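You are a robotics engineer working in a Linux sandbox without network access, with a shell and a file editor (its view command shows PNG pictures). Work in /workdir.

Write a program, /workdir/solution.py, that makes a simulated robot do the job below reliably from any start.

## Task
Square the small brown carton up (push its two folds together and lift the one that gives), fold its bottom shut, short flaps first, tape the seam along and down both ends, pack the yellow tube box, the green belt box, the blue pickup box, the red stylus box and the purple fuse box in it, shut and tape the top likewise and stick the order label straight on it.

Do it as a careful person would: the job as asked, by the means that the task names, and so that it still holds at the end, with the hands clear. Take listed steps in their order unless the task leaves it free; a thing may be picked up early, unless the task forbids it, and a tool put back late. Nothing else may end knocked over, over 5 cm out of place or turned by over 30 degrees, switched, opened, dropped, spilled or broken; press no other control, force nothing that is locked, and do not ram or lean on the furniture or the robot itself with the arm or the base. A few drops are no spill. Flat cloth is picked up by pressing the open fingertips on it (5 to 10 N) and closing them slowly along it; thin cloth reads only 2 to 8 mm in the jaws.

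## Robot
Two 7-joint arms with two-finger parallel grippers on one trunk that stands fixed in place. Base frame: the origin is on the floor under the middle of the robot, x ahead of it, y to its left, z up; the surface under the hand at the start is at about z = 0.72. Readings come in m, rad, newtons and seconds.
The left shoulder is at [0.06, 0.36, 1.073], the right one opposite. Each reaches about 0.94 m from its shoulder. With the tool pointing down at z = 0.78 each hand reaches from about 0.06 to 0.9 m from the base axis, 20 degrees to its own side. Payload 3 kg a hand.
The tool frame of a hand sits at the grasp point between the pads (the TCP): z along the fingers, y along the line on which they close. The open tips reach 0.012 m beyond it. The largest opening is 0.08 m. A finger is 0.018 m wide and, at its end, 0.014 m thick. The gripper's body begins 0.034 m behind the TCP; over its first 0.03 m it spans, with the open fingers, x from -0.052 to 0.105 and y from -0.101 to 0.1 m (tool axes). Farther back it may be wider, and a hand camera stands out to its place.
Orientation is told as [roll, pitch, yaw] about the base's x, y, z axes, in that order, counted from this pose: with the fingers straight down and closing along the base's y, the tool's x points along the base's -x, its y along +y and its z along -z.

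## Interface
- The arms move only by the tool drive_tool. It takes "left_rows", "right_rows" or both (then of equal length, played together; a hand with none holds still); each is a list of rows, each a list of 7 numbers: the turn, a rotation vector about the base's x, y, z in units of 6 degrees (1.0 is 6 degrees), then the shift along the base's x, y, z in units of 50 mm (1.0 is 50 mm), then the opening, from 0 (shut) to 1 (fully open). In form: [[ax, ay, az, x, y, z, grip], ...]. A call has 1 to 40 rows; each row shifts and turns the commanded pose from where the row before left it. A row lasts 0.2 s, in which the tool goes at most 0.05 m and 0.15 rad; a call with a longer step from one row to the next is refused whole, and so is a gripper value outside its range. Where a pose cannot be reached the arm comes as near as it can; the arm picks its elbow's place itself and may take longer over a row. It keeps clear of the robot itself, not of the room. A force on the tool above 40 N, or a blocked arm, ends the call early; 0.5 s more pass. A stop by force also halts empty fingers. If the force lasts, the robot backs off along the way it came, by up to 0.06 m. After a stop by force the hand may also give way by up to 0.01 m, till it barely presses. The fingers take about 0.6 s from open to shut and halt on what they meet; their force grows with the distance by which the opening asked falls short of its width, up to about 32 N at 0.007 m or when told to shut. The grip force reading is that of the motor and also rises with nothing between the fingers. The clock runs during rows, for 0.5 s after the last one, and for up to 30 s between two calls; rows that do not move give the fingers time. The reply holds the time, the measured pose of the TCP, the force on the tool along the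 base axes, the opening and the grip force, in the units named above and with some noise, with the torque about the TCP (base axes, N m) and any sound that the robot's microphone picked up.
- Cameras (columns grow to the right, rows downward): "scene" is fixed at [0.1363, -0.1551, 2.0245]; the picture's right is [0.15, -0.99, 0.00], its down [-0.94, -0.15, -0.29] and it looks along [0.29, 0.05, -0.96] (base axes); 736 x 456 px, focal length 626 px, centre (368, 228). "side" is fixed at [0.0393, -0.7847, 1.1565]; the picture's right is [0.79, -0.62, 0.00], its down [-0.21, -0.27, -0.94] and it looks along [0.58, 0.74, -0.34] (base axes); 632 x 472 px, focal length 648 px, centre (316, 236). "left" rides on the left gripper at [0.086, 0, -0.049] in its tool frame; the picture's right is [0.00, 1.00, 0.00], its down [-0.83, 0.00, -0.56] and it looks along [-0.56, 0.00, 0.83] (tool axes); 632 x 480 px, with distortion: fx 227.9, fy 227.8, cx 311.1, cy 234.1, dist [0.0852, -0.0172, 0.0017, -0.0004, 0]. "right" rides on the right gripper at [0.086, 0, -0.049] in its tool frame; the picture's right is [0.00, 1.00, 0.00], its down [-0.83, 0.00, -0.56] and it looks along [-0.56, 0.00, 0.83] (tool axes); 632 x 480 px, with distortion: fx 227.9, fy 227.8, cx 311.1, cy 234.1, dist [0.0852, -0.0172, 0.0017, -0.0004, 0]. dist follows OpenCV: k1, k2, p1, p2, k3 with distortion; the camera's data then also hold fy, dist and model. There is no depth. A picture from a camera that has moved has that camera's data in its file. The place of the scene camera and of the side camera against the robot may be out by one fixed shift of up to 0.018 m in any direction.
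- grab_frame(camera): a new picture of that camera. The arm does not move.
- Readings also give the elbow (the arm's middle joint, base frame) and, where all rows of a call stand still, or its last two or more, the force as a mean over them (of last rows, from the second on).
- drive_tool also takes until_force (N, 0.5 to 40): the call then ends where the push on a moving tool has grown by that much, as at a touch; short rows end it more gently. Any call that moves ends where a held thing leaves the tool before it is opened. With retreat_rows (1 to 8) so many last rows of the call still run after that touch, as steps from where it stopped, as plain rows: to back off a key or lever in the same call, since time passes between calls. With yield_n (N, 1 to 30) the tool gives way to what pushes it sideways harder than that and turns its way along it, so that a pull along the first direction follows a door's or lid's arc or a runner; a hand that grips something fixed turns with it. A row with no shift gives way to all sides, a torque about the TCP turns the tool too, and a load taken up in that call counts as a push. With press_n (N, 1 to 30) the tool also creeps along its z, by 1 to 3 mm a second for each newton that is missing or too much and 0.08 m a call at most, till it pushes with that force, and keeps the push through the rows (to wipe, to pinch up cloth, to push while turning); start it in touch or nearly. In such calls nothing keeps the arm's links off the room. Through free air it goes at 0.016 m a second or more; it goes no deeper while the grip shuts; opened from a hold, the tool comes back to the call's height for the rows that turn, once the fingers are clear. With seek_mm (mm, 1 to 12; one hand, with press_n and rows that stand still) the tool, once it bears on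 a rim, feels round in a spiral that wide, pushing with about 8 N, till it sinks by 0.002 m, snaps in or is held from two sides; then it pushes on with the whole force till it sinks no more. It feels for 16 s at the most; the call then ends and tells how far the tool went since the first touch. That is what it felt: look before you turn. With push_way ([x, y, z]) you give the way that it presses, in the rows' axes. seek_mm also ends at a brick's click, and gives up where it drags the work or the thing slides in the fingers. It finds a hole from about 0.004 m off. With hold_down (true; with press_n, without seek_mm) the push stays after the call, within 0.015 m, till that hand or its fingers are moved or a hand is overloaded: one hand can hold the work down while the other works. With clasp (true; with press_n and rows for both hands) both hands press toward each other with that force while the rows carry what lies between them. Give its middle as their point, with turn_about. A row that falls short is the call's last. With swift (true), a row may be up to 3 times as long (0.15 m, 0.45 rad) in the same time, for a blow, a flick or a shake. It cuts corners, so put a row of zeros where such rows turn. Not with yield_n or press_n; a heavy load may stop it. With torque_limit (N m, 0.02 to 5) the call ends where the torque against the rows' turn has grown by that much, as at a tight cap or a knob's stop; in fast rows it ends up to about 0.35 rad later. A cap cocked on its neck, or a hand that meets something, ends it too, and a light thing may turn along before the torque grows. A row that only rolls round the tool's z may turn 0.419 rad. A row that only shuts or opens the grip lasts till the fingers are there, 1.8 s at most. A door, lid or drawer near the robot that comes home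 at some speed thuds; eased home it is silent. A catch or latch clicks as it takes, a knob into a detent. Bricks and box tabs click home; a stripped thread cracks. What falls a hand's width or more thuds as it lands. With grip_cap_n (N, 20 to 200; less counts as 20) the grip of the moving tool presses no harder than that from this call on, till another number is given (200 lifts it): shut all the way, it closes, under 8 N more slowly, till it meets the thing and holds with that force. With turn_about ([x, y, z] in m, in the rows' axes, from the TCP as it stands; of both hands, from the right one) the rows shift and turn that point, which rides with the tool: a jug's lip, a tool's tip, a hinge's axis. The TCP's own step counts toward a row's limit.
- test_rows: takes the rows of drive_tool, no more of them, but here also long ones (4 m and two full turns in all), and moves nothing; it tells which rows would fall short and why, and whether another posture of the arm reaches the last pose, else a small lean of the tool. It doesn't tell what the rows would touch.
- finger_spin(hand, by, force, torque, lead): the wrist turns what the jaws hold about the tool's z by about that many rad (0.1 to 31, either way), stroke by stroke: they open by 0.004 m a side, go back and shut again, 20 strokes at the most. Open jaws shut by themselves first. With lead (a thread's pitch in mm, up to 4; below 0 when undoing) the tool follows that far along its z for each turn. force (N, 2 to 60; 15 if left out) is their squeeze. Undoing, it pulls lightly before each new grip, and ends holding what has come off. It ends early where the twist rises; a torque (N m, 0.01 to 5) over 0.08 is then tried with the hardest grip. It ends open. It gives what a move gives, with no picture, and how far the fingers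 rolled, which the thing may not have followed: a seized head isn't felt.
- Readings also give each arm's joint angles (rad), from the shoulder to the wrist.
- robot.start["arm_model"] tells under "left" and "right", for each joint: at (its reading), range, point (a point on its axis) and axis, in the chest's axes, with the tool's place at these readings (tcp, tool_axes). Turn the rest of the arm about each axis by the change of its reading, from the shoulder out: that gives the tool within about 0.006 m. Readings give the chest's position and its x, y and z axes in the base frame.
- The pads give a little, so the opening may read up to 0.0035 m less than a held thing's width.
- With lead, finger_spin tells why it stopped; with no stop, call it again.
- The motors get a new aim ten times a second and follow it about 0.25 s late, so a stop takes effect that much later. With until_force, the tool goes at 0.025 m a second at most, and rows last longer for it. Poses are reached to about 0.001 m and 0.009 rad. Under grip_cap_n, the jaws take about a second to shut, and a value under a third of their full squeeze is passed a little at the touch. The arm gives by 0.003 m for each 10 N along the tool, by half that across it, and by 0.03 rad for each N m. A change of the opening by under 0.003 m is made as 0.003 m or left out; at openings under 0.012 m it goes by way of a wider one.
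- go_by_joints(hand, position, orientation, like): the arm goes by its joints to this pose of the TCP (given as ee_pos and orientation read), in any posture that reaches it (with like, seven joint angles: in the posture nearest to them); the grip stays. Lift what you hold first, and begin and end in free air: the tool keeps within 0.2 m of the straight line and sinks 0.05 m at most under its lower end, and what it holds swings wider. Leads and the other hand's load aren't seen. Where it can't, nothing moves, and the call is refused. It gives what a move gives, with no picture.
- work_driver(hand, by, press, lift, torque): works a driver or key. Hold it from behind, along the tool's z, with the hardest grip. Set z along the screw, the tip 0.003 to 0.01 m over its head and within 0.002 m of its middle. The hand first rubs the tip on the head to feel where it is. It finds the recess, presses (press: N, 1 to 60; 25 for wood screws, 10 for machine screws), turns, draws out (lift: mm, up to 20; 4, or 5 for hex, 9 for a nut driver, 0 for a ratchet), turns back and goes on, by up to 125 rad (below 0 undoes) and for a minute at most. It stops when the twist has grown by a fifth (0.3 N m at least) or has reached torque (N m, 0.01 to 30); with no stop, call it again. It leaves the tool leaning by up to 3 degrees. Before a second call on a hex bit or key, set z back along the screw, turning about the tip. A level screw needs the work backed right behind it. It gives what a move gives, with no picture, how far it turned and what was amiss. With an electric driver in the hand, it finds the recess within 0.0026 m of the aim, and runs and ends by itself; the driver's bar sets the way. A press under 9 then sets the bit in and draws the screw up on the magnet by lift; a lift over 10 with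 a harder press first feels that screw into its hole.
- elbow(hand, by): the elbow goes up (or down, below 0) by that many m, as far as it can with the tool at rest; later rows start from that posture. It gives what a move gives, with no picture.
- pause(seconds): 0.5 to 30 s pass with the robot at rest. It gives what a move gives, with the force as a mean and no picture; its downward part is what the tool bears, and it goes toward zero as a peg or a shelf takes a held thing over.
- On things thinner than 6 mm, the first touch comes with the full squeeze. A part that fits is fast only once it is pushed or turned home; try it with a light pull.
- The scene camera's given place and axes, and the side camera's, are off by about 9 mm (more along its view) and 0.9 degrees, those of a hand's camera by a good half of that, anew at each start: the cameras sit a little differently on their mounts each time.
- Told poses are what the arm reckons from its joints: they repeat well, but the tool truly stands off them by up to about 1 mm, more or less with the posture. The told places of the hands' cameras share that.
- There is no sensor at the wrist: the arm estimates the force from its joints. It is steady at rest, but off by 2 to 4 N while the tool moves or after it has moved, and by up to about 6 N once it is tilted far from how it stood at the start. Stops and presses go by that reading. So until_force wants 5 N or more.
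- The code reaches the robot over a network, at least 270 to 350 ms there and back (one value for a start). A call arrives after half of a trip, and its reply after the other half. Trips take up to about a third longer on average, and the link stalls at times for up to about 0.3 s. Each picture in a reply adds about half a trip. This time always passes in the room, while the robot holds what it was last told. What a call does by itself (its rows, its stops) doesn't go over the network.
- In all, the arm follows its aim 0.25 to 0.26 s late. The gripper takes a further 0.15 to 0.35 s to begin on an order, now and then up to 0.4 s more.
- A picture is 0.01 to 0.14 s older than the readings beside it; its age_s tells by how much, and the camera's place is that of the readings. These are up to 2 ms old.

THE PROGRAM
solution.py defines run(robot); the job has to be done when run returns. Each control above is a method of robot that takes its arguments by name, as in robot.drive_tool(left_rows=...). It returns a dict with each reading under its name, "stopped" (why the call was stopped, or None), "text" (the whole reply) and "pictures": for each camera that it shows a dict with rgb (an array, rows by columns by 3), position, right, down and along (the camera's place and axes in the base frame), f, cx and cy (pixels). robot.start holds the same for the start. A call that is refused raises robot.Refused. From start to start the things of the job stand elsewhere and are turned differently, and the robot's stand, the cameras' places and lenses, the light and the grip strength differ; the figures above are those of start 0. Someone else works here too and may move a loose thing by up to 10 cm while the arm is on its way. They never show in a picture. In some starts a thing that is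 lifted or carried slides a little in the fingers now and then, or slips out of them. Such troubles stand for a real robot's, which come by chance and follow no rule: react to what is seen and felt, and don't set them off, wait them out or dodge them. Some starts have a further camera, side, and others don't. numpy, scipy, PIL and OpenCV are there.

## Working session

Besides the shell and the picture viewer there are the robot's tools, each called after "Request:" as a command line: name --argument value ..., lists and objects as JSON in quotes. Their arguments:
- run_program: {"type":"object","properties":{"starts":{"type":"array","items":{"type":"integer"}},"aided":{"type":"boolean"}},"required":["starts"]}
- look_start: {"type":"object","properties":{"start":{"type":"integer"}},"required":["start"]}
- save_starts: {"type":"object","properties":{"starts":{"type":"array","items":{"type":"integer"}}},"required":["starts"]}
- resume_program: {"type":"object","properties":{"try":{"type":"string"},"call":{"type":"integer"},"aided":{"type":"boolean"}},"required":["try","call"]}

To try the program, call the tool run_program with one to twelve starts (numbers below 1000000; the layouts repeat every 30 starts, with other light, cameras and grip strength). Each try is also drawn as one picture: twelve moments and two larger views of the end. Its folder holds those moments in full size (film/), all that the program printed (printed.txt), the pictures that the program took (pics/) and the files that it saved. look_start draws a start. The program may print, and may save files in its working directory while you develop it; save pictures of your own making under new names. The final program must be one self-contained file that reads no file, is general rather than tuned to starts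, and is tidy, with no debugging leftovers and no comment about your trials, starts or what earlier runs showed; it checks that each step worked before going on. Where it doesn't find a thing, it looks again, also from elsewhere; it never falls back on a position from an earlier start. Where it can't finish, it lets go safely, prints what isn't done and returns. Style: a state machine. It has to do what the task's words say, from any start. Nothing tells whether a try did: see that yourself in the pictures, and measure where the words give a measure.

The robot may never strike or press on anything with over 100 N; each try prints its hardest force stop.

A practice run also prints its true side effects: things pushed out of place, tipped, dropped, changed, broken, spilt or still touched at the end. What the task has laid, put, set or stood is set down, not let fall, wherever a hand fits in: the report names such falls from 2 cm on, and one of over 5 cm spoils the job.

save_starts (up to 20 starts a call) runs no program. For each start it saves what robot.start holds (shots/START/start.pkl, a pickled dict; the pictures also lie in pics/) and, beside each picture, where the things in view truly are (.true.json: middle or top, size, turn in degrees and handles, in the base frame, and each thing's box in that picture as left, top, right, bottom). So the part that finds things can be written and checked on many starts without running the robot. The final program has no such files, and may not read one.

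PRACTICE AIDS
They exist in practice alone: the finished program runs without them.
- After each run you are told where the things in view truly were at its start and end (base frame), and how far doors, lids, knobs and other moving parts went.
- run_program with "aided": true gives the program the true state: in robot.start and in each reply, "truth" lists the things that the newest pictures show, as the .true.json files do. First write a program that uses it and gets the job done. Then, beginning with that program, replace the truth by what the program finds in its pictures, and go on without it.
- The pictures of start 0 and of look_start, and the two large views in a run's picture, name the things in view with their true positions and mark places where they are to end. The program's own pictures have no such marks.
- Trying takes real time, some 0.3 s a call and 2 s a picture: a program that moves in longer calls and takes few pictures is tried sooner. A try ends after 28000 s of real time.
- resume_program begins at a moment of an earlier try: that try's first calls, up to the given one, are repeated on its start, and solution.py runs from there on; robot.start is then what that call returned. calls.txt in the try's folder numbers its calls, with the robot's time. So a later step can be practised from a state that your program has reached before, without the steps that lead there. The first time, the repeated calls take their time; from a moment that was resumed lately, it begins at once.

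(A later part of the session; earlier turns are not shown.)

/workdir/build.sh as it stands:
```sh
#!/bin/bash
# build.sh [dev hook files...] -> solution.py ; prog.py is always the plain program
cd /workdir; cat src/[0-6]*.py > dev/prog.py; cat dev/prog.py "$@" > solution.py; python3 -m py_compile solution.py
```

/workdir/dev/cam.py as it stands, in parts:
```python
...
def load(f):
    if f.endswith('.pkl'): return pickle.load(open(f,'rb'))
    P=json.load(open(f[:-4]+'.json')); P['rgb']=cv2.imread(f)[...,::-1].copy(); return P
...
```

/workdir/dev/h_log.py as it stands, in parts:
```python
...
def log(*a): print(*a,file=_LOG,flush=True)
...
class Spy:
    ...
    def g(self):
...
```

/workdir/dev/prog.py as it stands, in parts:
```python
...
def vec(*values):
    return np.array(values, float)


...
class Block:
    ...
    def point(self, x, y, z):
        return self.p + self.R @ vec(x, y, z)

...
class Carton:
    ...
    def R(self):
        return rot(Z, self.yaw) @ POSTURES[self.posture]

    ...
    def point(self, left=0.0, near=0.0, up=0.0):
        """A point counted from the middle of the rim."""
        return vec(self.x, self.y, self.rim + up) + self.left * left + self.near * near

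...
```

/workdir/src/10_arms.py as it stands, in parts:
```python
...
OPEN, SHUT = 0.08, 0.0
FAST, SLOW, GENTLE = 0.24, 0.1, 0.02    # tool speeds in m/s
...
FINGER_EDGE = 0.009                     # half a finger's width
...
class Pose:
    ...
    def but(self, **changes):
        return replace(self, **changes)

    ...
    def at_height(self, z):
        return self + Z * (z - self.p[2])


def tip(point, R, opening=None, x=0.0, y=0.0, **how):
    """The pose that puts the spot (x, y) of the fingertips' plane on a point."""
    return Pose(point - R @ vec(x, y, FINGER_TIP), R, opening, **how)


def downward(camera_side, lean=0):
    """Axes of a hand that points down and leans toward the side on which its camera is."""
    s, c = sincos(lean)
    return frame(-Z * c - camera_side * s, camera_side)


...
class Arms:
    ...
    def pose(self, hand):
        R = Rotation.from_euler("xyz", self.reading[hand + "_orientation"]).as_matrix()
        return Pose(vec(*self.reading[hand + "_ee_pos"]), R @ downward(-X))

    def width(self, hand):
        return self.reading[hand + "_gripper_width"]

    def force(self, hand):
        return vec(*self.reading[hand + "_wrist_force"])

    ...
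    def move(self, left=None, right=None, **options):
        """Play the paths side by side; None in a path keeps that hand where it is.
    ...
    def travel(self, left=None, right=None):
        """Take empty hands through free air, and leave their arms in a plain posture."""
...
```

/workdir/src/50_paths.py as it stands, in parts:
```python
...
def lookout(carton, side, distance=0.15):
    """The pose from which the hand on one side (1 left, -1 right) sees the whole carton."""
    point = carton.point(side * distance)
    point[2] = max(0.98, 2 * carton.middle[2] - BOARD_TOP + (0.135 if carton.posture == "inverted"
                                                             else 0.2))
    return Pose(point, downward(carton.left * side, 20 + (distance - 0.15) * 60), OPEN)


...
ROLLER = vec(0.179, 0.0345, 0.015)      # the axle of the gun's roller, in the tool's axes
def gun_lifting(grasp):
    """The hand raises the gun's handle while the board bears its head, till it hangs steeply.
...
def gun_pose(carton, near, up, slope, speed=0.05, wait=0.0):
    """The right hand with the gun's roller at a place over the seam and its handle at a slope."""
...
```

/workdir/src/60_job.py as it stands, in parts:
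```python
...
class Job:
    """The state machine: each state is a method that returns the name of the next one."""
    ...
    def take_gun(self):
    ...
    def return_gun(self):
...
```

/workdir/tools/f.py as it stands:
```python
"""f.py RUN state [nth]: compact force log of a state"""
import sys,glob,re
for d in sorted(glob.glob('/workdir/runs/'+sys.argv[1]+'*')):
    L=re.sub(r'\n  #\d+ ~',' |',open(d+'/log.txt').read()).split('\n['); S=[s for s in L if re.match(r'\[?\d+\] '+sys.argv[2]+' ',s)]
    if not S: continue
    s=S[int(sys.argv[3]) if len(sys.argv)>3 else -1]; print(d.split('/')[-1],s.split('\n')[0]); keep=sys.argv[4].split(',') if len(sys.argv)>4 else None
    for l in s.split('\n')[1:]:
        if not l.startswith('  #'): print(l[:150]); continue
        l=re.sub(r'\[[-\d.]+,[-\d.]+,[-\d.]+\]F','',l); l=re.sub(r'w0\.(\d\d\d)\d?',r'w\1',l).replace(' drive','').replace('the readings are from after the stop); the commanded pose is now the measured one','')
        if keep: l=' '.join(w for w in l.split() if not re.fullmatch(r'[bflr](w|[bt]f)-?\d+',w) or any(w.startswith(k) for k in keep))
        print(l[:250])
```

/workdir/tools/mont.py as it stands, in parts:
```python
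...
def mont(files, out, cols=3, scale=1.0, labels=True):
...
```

```bash
cd /workdir; python3 tools/f.py 057_start6 tape 0 x; python3 tools/f.py 057_start26 tape 0 x;  python3 tools/f.py 057_start26 tape 1 x; python3 tools/f.py 057_start3 tape 0 x
```

```text
057_start6 8] tape t=102 inverted 0.598 -0.114 y90.0 s3 [90 90 90 90]
#42 t106 r[1,1,0]w080 C[0.595,-0.183,0.841]y0t90 | re[-0.1,0.1,0.6][0.1,-0.2,0.0]
#44 t110 r[2,2,0]w022 C[0.595,-0.183,0.841]y0t90 | re[0.1,0.0,-0.8][0.1,-0.3,0.0]
#45 t116 r[1,0,-4]w022 C[0.596,-0.183,0.841]y0t90 | re[0.8,-0.2,-1.4][0.1,-0.1,0.3] roller l-0.3 n-131.1 u40.5 gun[36,-17,15]
#46 t118 r[1,1,-3]w022 C[0.596,-0.183,0.841]y0t90 | re[1.0,-0.3,-0.2][0.1,-0.2,0.3] roller l-0.3 n-126.6 u-64.4 gun[36,-18,14]
#47 t125 r[3,1,8]w022 heard: rip, rip C[0.595,-0.182,0.841]y0t90 | re[1.1,0.4,3.8][0.3,-0.5,0.2] roller l1.4 n-52.6 u13.7 gun[38,-17,14]
#48 t131 l[0,-2,10]w079 r[3,2,7]w022 heard: rip C[0.595,-0.183,0.841]y0t90 | le[-0.3,0.5,4.0][0.1,-0.1,-0.2] re[1.6,-0.3,3.3][0.3,-0.4,-0.1] roller l0.5 n37.1 u13.4 gun[38,-17,14]
#49 t139 r[1,2,-3]w022 heard: rip C[0.595,-0.183,0.841]y0t90 | re[1.6,-0.5,-0.4][-0.2,0.1,-0.1] roller l-1.1 n123.6 u-28.6 gun[38,-17,15]
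#50 t146 r[1,0,-4]w022 heard: rip, snap C[0.598,-0.182,0.841]y1t90 | re[0.4,-0.6,-0.5][0.3,-0.5,0.2] roller l0.2 n158.1 u101.6 gun[38,-18,13]
#51 t149 l[1,-1,1]w079 r[0,2,-3]w022 C[0.598,-0.182,0.841]y1t90 | le[0.0,1.1,0.9][0.2,-0.1,-0.2] re[1.3,-0.8,-0.5][-0.0,-0.5,0.1] roller l-220.9 n-2.9 u51.2 gun[38,-17,14]
#52 t150 l[1,-3,2]w079 C[0.598,-0.182,0.841]y1t90 | le[0.3,0.3,0.7][0.1,-0.3,0.0]
#53 t158 r[1,1,0]w044 C[0.598,-0.182,0.841]y1t90 | re[-0.1,-0.2,0.6][0.4,0.0,0.1]
#54 t161 go_by r[0,0,1]w044 C[0.598,-0.182,0.841]y1t90
057_start26 8] tape t=109 inverted 0.506 0.025 y105.0 s3 [90 90 90 90]
#41 t114 r[0,0,1]w079 C[0.521,-0.043,0.841]y15t90 | re[-0.2,0.0,0.0][0.3,0.4,0.1]
#43 t118 r[1,2,1]w022 C[0.521,-0.043,0.841]y15t90 | re[-0.3,-0.2,0.6][0.1,-0.3,-0.2]
#44 t124 r[2,-2,-6]w022 C[0.521,-0.043,0.841]y15t90 | re[0.8,-1.5,-0.4][0.1,-0.2,0.0] roller l-1.5 n-131.0 u41.4 gun[36,-17,15]
#45 t126 r[1,-1,-3]w022 C[0.521,-0.043,0.841]y15t90 | re[0.8,-1.3,0.1][0.0,-0.2,-0.2] roller l-1.3 n-126.2 u-64.1 gun[37,-17,15]
#46 t133 r[4,1,3]w022 heard: rip, rip, rip C[0.521,-0.043,0.841]y15t90 | re[0.4,-0.4,2.7][-0.0,0.3,0.2] roller l-0.4 n-49.2 u12.8 gun[37,-18,15]
#47 t140 l[0,8,11]w080 r[1,-1,5]w022 heard: rip, rip C[0.521,-0.043,0.841]y15t90 | le[0.6,-0.9,4.2][-0.3,-0.2,0.1] re[0.2,-0.7,2.2][0.4,0.2,0.0] roller l0.7 n40.4 u12.4 gun[37,-17,16]
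#48 t146 r[0,-1,-4]w022 heard: rip C[0.521,-0.044,0.841]y15t90 | re[1.4,-1.5,-0.6][-0.2,0.5,0.3] roller l-1.4 n125.2 u-29.9 gun[37,-18,15]
#49 t154 r[1,-1,-5]w022 heard: rip, snap C[0.526,-0.043,0.841]y17t90 | re[1.3,-1.1,0.1][0.1,-0.3,-0.2] roller l-1.1 n158.0 u102.1 gun[37,-18,15]
#50 t157 l[1,7,2]w080 r[0,0,-6]w022 C[0.526,-0.043,0.841]y17t90 | le[0.4,-0.8,0.3][-0.1,-0.2,0.2] re[2.1,-0.4,1.0][-0.0,0.0,-0.0] roller l-220.9 n-1.9 u53.0 gun[36,-17,15]
#51 t160 l[1,3,-2]w080 C[0.526,-0.043,0.841]y17t90 | le[1.1,-0.6,0.2][-0.2,-0.4,0.2]
#52 t168 r[1,0,0]w044 C[0.526,-0.043,0.841]y17t90 | re[1.1,-0.5,1.3][0.3,-0.3,-0.3]
#53 t172 go_by r[1,0,2]w044 C[0.526,-0.043,0.841]y17t90
057_start26 26] tape t=458 upright 0.516 0.023 y106.0 s-3 [90 90 90 90]
#189 t462 r[1,0,3]w080 C[0.538,-0.042,0.775]y-164t90 | re[0.5,-0.7,-0.6][0.2,0.0,0.2]
#191 t466 r[0,0,3]w022 C[0.538,-0.042,0.775]y-164t90 | re[-0.1,1.1,0.5][-0.2,0.2,-0.1]
#192 t473 r[0,-2,-4]w022 C[0.538,-0.042,0.775]y-164t90 | re[-0.3,0.2,0.6][-0.2,0.0,0.1] roller l-0.3 n-129.5 u42.7 gun[36,-17,16]
#193 t475 r[2,0,-4]w022 C[0.538,-0.042,0.775]y-164t90 | re[-0.1,-0.1,1.0][-0.2,-0.1,0.1] roller l-0.9 n-125.0 u-63.1 gun[36,-18,15]
#194 t482 r[4,-1,3]w022 heard: rip, rip, snap, rip, rip, rip C[0.538,-0.042,0.775]y-164t90 | re[0.4,-0.7,2.4][-0.1,0.2,0.1] roller l-0.9 n-49.6 u12.4 gun[36,-18,16]
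#195 t490 l[-1,5,7]w079 r[1,-2,0]w022 heard: rip C[0.537,-0.042,0.775]y-164t90 | le[0.8,0.4,4.1][-0.2,0.0,0.4] re[0.1,-0.5,2.1][-0.0,0.1,-0.1] roller l-0.5 n40.3 u12.1 gun[36,-18,16]
#196 t497 r[1,-2,-4]w022 C[0.538,-0.042,0.775]y-164t90 | re[0.3,-0.8,0.9][-0.1,0.3,0.2] roller l-0.4 n125.6 u-27.8 gun[37,-18,16]
#197 t504 r[0,-2,-6]w022 heard: snap, rip, snap, rip, snap C[0.538,-0.042,0.775]y-164t90 | re[0.3,-1.3,1.8][0.1,-0.8,-0.1] roller l-1.8 n157.4 u103.8 gun[41,-18,15]
#198 t507 l[-1,6,-2]w079 r[0,-1,-4]w022 C[0.538,-0.042,0.775]y-164t90 | le[0.4,0.0,1.2][-0.2,0.2,0.2] re[0.7,-0.9,0.6][0.1,-0.3,-0.1] roller l-221.0 n-1.5 u52.4 gun[42,-17,15]
#199 t509 l[0,3,-3]w079 C[0.538,-0.042,0.775]y-164t90 | le[0.6,-0.0,1.1][-0.2,0.2,0.3]
#200 t513 go_by l[-1,5,-2]w079 C[0.538,-0.042,0.775]y-164t90
#201 t520 r[2,0,1]w044 C[0.538,-0.042,0.775]y-164t90 | re[0.1,-0.6,0.6][-0.2,0.2,0.2]
#202 t525 go_by r[2,0,1]w044 C[0.538,-0.042,0.775]y-164t90
057_start3 10] tape t=138 inverted 0.432 0.033 y121.0 s3 [90 90 90 90]
#57 t142 r[-1,0,2]w079 C[0.465,-0.028,0.841]y31t90 | re[-1.4,0.0,0.3][0.1,-0.2,0.0]
#59 t147 r[1,-1,0]w021 C[0.465,-0.028,0.841]y31t90 | re[0.0,0.3,-0.1][0.2,0.1,-0.0]
#60 t153 r[1,-2,-1]w021 C[0.465,-0.028,0.841]y31t90 | re[0.3,-0.6,-0.5][-0.2,-0.2,-0.1] roller l-1.3 n-130.3 u41.3 gun[35,-17,16]
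#61 t155 r[0,-1,-2]w021 C[0.465,-0.028,0.841]y31t90 | re[0.2,-0.4,-0.5][-0.3,-0.2,-0.2] roller l-1.3 n-125.0 u-64.6 gun[36,-17,17]
#62 t161 r[2,-2,10]w021 heard: rip, rip C[0.464,-0.028,0.841]y31t90 | re[-0.1,0.2,2.2][0.2,0.0,0.1] roller l0.8 n-50.2 u12.2 gun[36,-17,16]
#63 t169 l[-1,-2,12]w079 r[2,0,6]w021 heard: rip, rip C[0.464,-0.028,0.841]y31t90 | le[-0.1,-0.8,4.0][-0.1,0.0,-0.1] re[0.1,-0.1,1.9][0.0,-0.1,-0.1] roller l-0.1 n39.7 u11.9 gun[35,-17,16]
#64 t174 r[0,-1,-4]w021 heard: rip C[0.464,-0.028,0.841]y31t90 | re[0.3,0.0,0.4][-0.2,0.4,-0.0] roller l-0.1 n125.6 u-28.6 gun[36,-17,16]
#65 t181 r[-1,-2,-3]w021 heard: rip, snap C[0.465,-0.027,0.841]y31t90 | re[-0.1,0.6,0.6][0.2,-0.5,0.1] roller l0.2 n158.1 u102.6 gun[36,-17,16]
#66 t184 l[0,-1,0]w079 r[0,-1,-2]w021 C[0.465,-0.027,0.841]y31t90 | le[-0.2,-0.9,0.5][-0.0,0.2,-0.1] re[-0.1,0.4,-1.2][-0.1,-0.4,-0.0] roller l-220.4 n-1.0 u50.6 gun[36,-17,16]
#67 t186 l[1,-1,0]w079 left hand out of reach, approached as far as the arm can: row 3 (row 3: joint 6, 7 at its end (1 is at the shoulder); short by 0.022 m and 0.052 rad) C[0.465,-0.027,0.841]y31t90
#68 t192 go_by l[2,0,0]w079 C[0.465,-0.027,0.841]y31t90
#69 t200 r[0,-1,-2]w043 C[0.465,-0.027,0.841]y31t90 | re[-0.5,1.9,0.9][0.2,0.2,-0.1]
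#70 t201 go_by r[0,0,0]w043 C[0.465,-0.027,0.841]y31t90
```

```bash
cd /workdir; cat > tools/g.py <<'E'
"""g.py RUN [state]: list the pictures of a run with their states"""
import sys,glob,pickle
d=glob.glob('/workdir/runs/'+sys.argv[1]+'*')[0]; G=pickle.load(open(d+'/grabs.pkl','rb')); P=sorted(p for p in glob.glob(d+'/pics/*.png') if '/000_' not in p)
print(' '.join(f"{p.split('/')[-1][:-4]}:{g['state']}" for g,p in zip(G,P) if len(sys.argv)<3 or g['state'] in sys.argv[2].split(',')))
E
python3 tools/g.py 057_start26 tape,inspect_tape,label; python3 tools/g.py 057_start6 tape,inspect_tape; python3 tools/g.py 058_start1; cat tools/mont.py tools/m.py; ls runs/057_start26 runs/057_start26/film; cat runs/057_start26/printed.txt | head -20
```

```text
055_right:tape 075_scene:inspect_tape 076_left:inspect_tape 077_right:inspect_tape 222_right:tape 238_scene:inspect_tape 239_left:inspect_tape 240_right:inspect_tape 243_right:label 251_scene:label 252_left:label 253_right:label
055_right:tape 074_scene:inspect_tape 075_left:inspect_tape 076_right:inspect_tape
002_scene:survey 003_left:survey 004_right:survey 006_scene:survey 007_left:survey 008_right:survey 010_scene:survey 011_left:survey 012_right:survey 016_right:tape 023_right:tape 026_scene:tape 029_scene:tape 030_right:tape 032_scene:tape 033_right:tape 040_scene:assess 041_left:assess 042_right:assess 046_right:tape 053_right:tape 056_scene:tape 059_scene:tape 060_right:tape 062_scene:tape 063_right:tape 067_scene:tape 069_scene:assess 070_left:assess 071_right:assess 105_scene:assess 106_left:assess 107_right:assess
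import sys, cv2, numpy as np
def mont(files, out, cols=3, scale=1.0, labels=True):
    ims=[cv2.imread(f) if isinstance(f,str) else f for f in files]
    h=max(i.shape[0] for i in ims); w=max(i.shape[1] for i in ims)
    rows=(len(ims)+cols-1)//cols
    M=np.zeros((rows*h,cols*w,3),np.uint8)
    for k,i in enumerate(ims):
        i=i.copy()
        if labels and isinstance(files[k],str): cv2.putText(i,files[k][-40:],(5,15),0,0.5,(0,255,255),1)
        M[(k//cols)*h:(k//cols)*h+i.shape[0],(k%cols)*w:(k%cols)*w+i.shape[1]]=i
    if scale!=1: M=cv2.resize(M,None,fx=scale,fy=scale,interpolation=cv2.INTER_AREA if scale<1 else cv2.INTER_CUBIC)
    cv2.imwrite(out,M)
if __name__=='__main__':
    mont(sys.argv[4:],sys.argv[1],int(sys.argv[2]),float(sys.argv[3]))
import sys,glob,cv2,pickle,numpy as np
# usage: m.py run cols scale [call numbers, suffix :x0,y0,x1,y1 crops]
run=sorted(glob.glob(f'/workdir/runs/{sys.argv[1]}*'))[0]; cols=int(sys.argv[2]); sc=float(sys.argv[3])
ims=[]
ids=sys.argv[4:] or [f.split('/')[-1][1:4] for f in sorted(glob.glob(run+'/p*.pkl'))]
for a in ids:
    a,_,crop=a.partition(':')
    for f in sorted(glob.glob(f'{run}/p{int(a):03d}_*.pkl')):
        i=pickle.load(open(f,'rb'))['rgb'][...,::-1].copy()
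        if 'left' in f[-10:] or 'right' in f[-10:]: i=i[::-1,::-1].copy()
        if crop: x0,y0,x1,y1=map(int,crop.split(',')); i=i[y0:y1,x0:x1].copy()
        if sc!=1: i=cv2.resize(i,None,fx=sc,fy=sc,interpolation=cv2.INTER_AREA if sc<1 else cv2.INTER_CUBIC)
        cv2.putText(i,f.split('/')[-1][:-4],(5,15),0,0.5,(0,255,255),1); ims.append(i)
h=max(i.shape[0] for i in ims); w=max(i.shape[1] for i in ims); rows=(len(ims)+cols-1)//cols
M=np.zeros((rows*h,cols*w,3),np.uint8)
for k,i in enumerate(ims): M[(k//cols)*h:(k//cols)*h+i.shape[0],(k%cols)*w:(k%cols)*w+i.shape[1]]=i
cv2.imwrite('/workdir/v/a.png',M)
runs/057_start26:
calls.txt
film
film.png
grabs.pkl
log.txt
pics
printed.txt
solution.py
states.pkl

runs/057_start26/film:
00_0s.png
01_29s.png
02_69s.png
03_90s.png
04_147s.png
05_215s.png
06_272s.png
07_339s.png
08_409s.png
09_458s.png
10_528s.png
11_562s.png
In 'pack': stopped in row 3 (left hand): the held thing left the tool; the commanded pose is now the measured one
stop at label stopped in row 20 (left hand): the force on the tool passed its limit at 40 N (the readings are from after the stop); the commanded pose is now the measured one
```

```bash
cd /workdir; P=runs/057_start26/pics; python3 tools/mont.py v/a.png 3 0.9 $P/055_right.png $P/076_left.png $P/077_right.png $P/239_left.png $P/240_right.png runs/058_start1/pics/033_right.png; grep -n "gun\|tape" start0/pics/000_scene.true.json | head; python3 - <<'E'
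import json
T=json.load(open('/workdir/shots/0/pics/'+sorted(__import__('os').listdir('/workdir/shots/0/pics'))[-1])) if 0 else None
import glob
for f in glob.glob('/workdir/shots/0/**/*scene*.true.json',recursive=True):
    for t in (lambda d: d if isinstance(d,list) else d.get('things',d))(json.load(open(f))): print(str(t)[:260])
E
```

```text
{'name': 'small brown carton', 'centre': [0.528, -0.084, 0.732], 'size': [0.2, 0.086, 0.004], 'yaw': -90.0, 'tilt': 0, 'foot_top_z': [0.73, 0.733]}
{'name': 'yellow tube box', 'centre': [0.679, 0.102, 0.747], 'size': [0.085, 0.034, 0.034], 'yaw': -90.0, 'tilt': 0, 'foot_top_z': [0.73, 0.764], 'box': [264, 141, 306, 166]}
{'name': 'small brown carton inside', 'top': [0.491, -0.084, 0.801], 'size': [0.188, 0.123], 'yaw': -90.0}
{'name': 'green belt box', 'centre': [0.599, 0.103, 0.741], 'size': [0.075, 0.045, 0.022], 'yaw': -90.0, 'tilt': 0, 'foot_top_z': [0.73, 0.752], 'box': [259, 174, 298, 202]}
{'name': 'blue pickup box', 'centre': [0.514, 0.148, 0.747], 'size': [0.048, 0.048, 0.034], 'yaw': -90.0, 'tilt': 0, 'foot_top_z': [0.73, 0.764], 'box': [235, 206, 264, 235]}
{'name': 'red stylus box', 'centre': [0.513, 0.068, 0.743], 'size': [0.036, 0.03, 0.026], 'yaw': -90.0, 'tilt': 0, 'foot_top_z': [0.73, 0.756], 'box': [276, 217, 297, 236]}
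{'name': 'purple fuse box', 'centre': [0.434, 0.104, 0.741], 'size': [0.055, 0.03, 0.022], 'yaw': -90.0, 'tilt': 0, 'foot_top_z': [0.73, 0.752], 'box': [248, 250, 277, 270]}
{'name': 'order label', 'centre': [0.614, -0.41, 0.805], 'size': [0.06, 0.09, 0.0], 'yaw': -90.0, 'tilt': 0, 'foot_top_z': [0.804, 0.806], 'box': [504, 186, 537, 230]}
{'name': 'small brown carton back wall', 'centre': [0.527, -0.219, 0.74], 'moves': 'turns', 'axis': [-1.0, 0.01, 0.0], 'pivot': [0.526, -0.319, 0.738], 'now': 178.0, 'shut_open': [90.0, 0.0], 'box': [370, 215, 419, 261]}
{'name': 'small brown carton back top flap', 'centre': [0.604, -0.22, 0.74], 'handles': [[0.63, -0.22, 0.74]], 'moves': 'turns', 'axis': [0.01, 1.0, 0.0], 'pivot': [0.57, -0.219, 0.74], 'now': 0.0, 'shut_open': [90.0, 0.0], 'box': [379, 186, 468, 228]}
{'name': 'small brown carton right wall', 'centre': [0.527, -0.252, 0.734], 'moves': 'turns', 'axis': [-1.0, 0.01, 0.0], 'pivot': [0.527, -0.184, 0.733], 'now': 2.0, 'shut_open': [90.0, 0.0]}
{'name': 'small brown carton right top flap', 'centre': [0.6, -0.252, 0.734], 'handles': [[0.626, -0.252, 0.734]], 'moves': 'turns', 'axis': [-0.01, -1.0, 0.03], 'pivot': [0.566, -0.252, 0.734], 'now': -0.0, 'shut_open': [90.0, 0.0]}
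{'name': 'packing job board', 'centre': [0.552, -0.202, 0.725], 'size': [0.78, 0.33, 0.01], 'yaw': -90.0, 'tilt': 0, 'foot_top_z': [0.72, 0.73], 'box': [220, 136, 597, 318]}
{'name': 'small brown carton back bottom flap', 'centre': [0.449, -0.219, 0.74], 'handles': [[0.423, -0.251, 0.74]], 'moves': 'turns', 'axis': [-0.01, -1.0, 0.0], 'pivot': [0.484, -0.219, 0.74], 'now': 0.0, 'shut_open': [90.0, 0.0], 'box': [367, 254, 460, 300]
{'name': 'small brown carton right bottom flap', 'centre': [0.453, -0.251, 0.734], 'handles': [[0.427, -0.23, 0.733]], 'moves': 'turns', 'axis': [0.01, 1.0, -0.03], 'pivot': [0.487, -0.252, 0.734], 'now': -0.0, 'shut_open': [90.0, 0.0]}
{'name': 'label feeder', 'centre': [0.652, -0.41, 0.767], 'size': [0.12, 0.118, 0.075], 'yaw': -90.0, 'tilt': 0, 'foot_top_z': [0.73, 0.805], 'box': [502, 163, 552, 227]}grep: start0/pics/000_scene.true.json: No such file or directory
```

View /workdir/v/a.png

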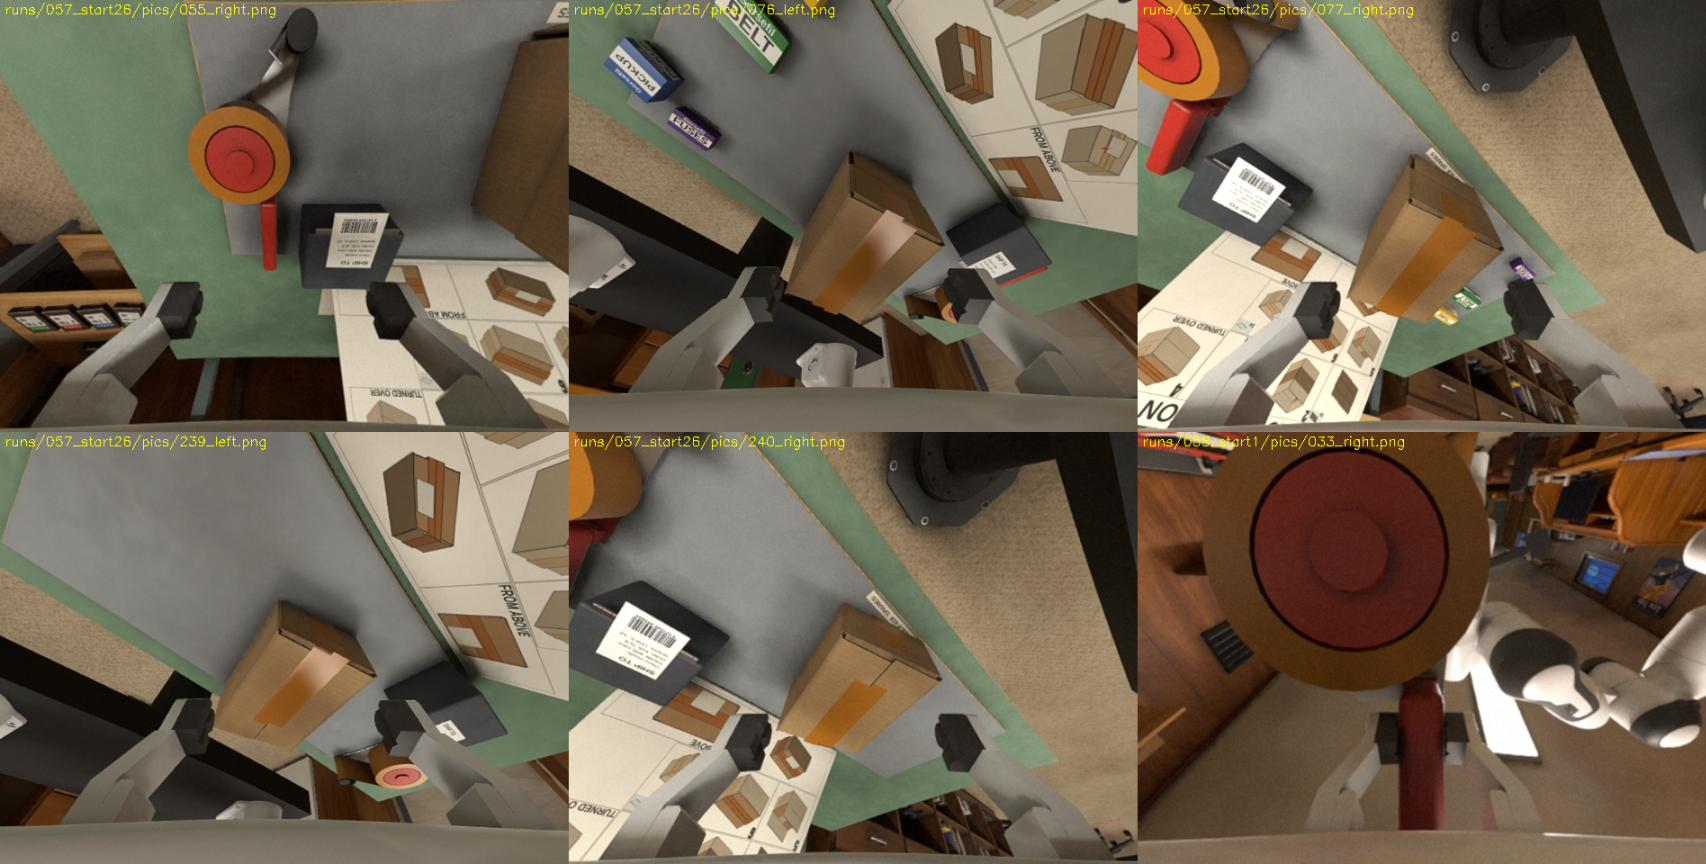

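```bash
cd /workdir; python3 - <<'E'
import cv2,numpy as np
from tools.mont import mont
def c(f,x,y,w=220,h=220,s=2): 
    i=cv2.imread(f)[y:y+h,x:x+w].astype(float); i=np.clip(i*1.35,0,255).astype(np.uint8); return cv2.resize(i,None,fx=s,fy=s,interpolation=cv2.INTER_CUBIC)
P='runs/057_start26/pics/'; Q='runs/057_start6/pics/'
ims=[c(P+'076_left.png',215,145),c(P+'077_right.png',215,145),c(P+'239_left.png',215,160),c(P+'240_right.png',215,160),c(Q+'075_left.png',215,145),c(Q+'076_right.png',215,145),c(P+'055_right.png',180,0,260,260,1.7)]
mont(ims,'v/a.png',4)
E
```

```text
(no output)
```

View /workdir/v/a.png

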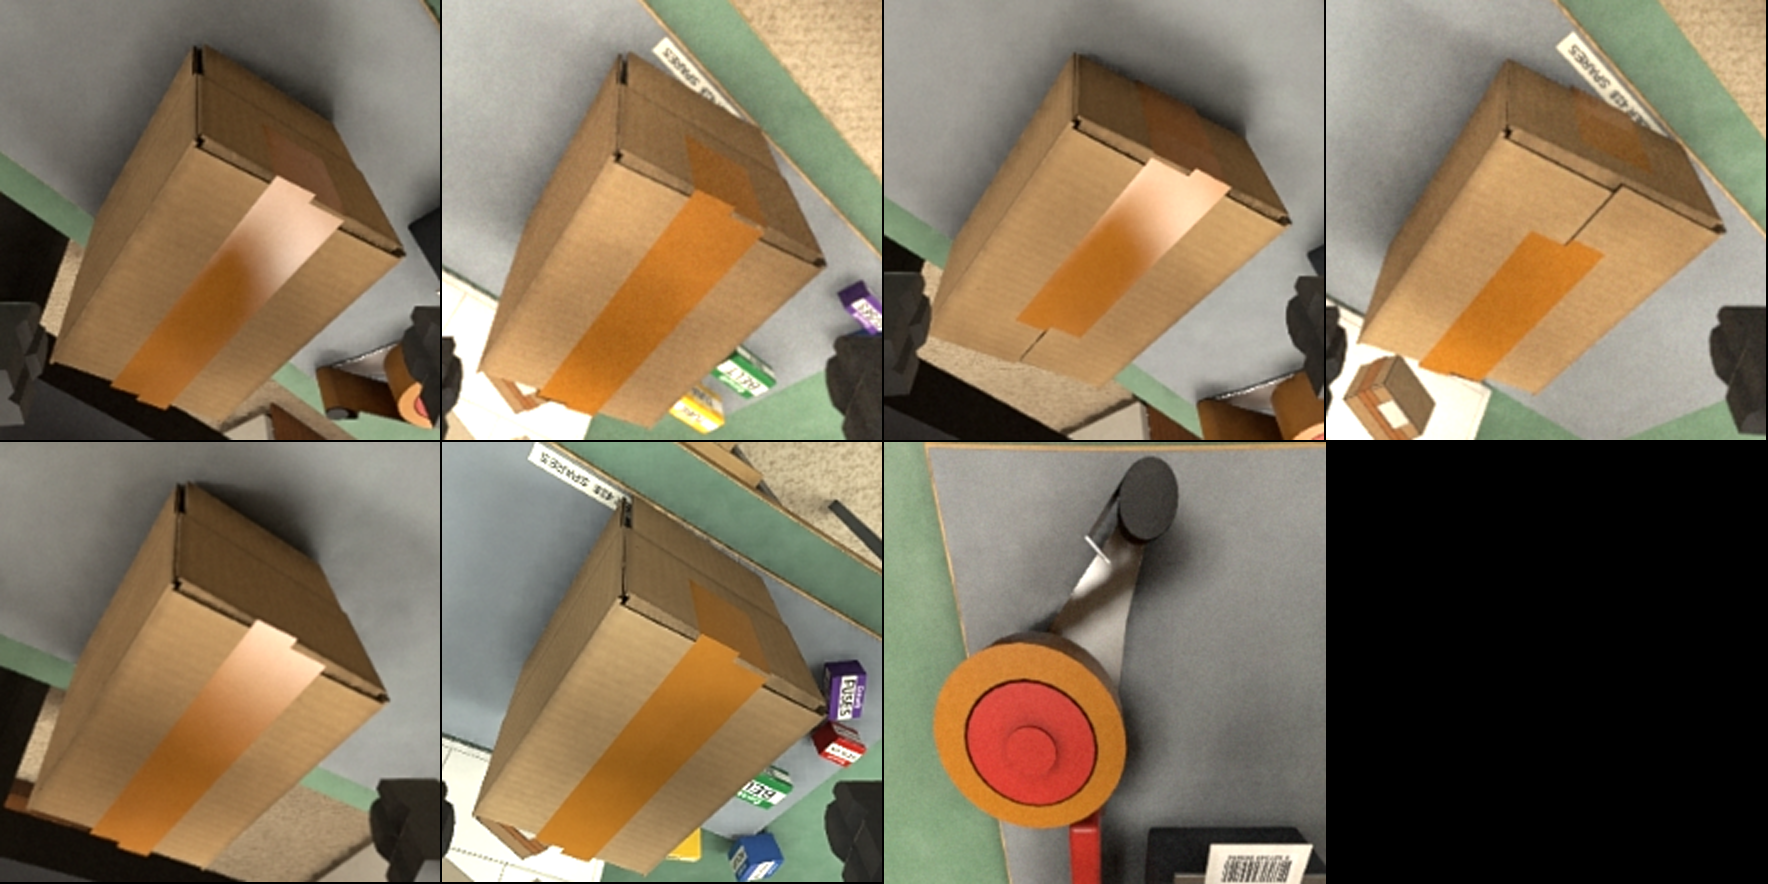

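```bash
cd /workdir; cat > dev/h_opt.py <<'E'

STOP_AT=('tip_over',None)
def _tape(self):
    arms,carton=self.arms,self.carton; r=arms.robot; r.state='tape'; log('[0] tape x',carton)
    self.take_gun(); log('  grip',arms.reading['right_grasp_force'])
    at=lambda *p,**h: gun_pose(carton,*p,**h)
    def step(*p,left=None,**h):
        arms.move(left,[at(*p,**h)]); m=arms.pose('right'); a=arms.aim['right']; g=_TRUTH['red tape gun']; C=_TRUTH['small brown carton']
        d=m.p+m.R@ROLLER-carton.point(); F=arms.force('right'); T=vec(*arms.reading['right_ft_torque'])@m.R
        log('  S %s -> n%.1f u%.1f F n%.1f l%.1f z%.1f T %.2f %.2f %.2f w%.4f gun%s C%s %s'%([round(x*1000) for x in p[:2]]+[p[2]],d@carton.near*1000,d[2]*1000-2,F@carton.near,F@carton.left,F[2],*T,arms.width('right'),np.round((vec(*g['centre'])-m.p)@m.R*1000,0).astype(int).tolist(),np.round((vec(*C['centre'])-C0)@np.c_[carton.near,carton.left,Z]*1000).astype(int).tolist(),arms.heard[7:]))
    C0=vec(*_TRUTH['small brown carton']['centre'])
    S=112 if self.board.p[0]>0.58 and self.board.p[1]<-0.07 and self.board.p[0]<0.64 else 100
    beside = at(0, 0.05, 90, speed=FAST) - carton.left * 0.22
    beside = beside.at_height(max(1.0, beside.p[2]))
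    lifting = gun_lifting(self.gun_home)
    arms.move(right=lifting + [lifting[-1].at_height(1.0), beside])
    step(-0.13,0.04,S,speed=FAST); step(-0.125,-0.066,S,speed=0.12,wait=0.6); r.grab_frame(camera='right')
    for k in range(7): step(-0.116+0.0025*k,-0.066+0.003*k,S,speed=GENTLE,wait=0.4)
    r.grab_frame(camera='right')
    for p in ((-0.101,-0.036,S),(-0.101,-0.024,S),(-0.101,-0.012,S),(-0.104,-0.004,S),(-0.105,0.004,100),(-0.1,0.008,95),(-0.09,0.008,85),(-0.05,0.008,85)): step(*p,wait=0.4)
    pin = arms.aim["left"].but(opening=OPEN)
    side = tip(carton.point(0.052, 0, 0.002), downward(carton.left, 45), OPEN, x=FINGER_EDGE)
    arms.move([pin + Z * 0.05, pin + Z * 0.07 + carton.left * 0.14, side + carton.left * 0.04 + Z * 0.05, None, (side + Z * 0.01).but(speed=SLOW), (side - Z * 0.0045).but(speed=GENTLE)], [None, None, None, at(0.04, 0.008, 80, speed=SLOW)])
    for p in ((0.07,0.0075,80),(0.095,0.0075,78),(0.106,0.0065,70),(0.112,0.002,55),(0.1125,-0.006,40),(0.111,-0.018,30),(0.1105,-0.03,30),(0.1105,-0.045,30),(0.1105,-0.06,30),(0.1105,-0.066,30),(0.113,-0.067,38),(0.115,-0.068,45),(0.118,-0.072,53),(0.13,-0.066,54),(0.16,-0.05,55)): step(*p,wait=0.4)
    arms.move(right=[at(0.16, 0.1, 80, speed=0.15)])
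    arms.move([side + Z * 0.06 + carton.left * 0.03], [None, beside])
    arms.travel(lookout(carton, 1, 0.2))
    self.return_gun()
    return "inspect_tape"
Job.tape=_tape
E
./build.sh dev/h_log.py dev/h_truth.py dev/h_opt.py
```

```text
(no output)
```

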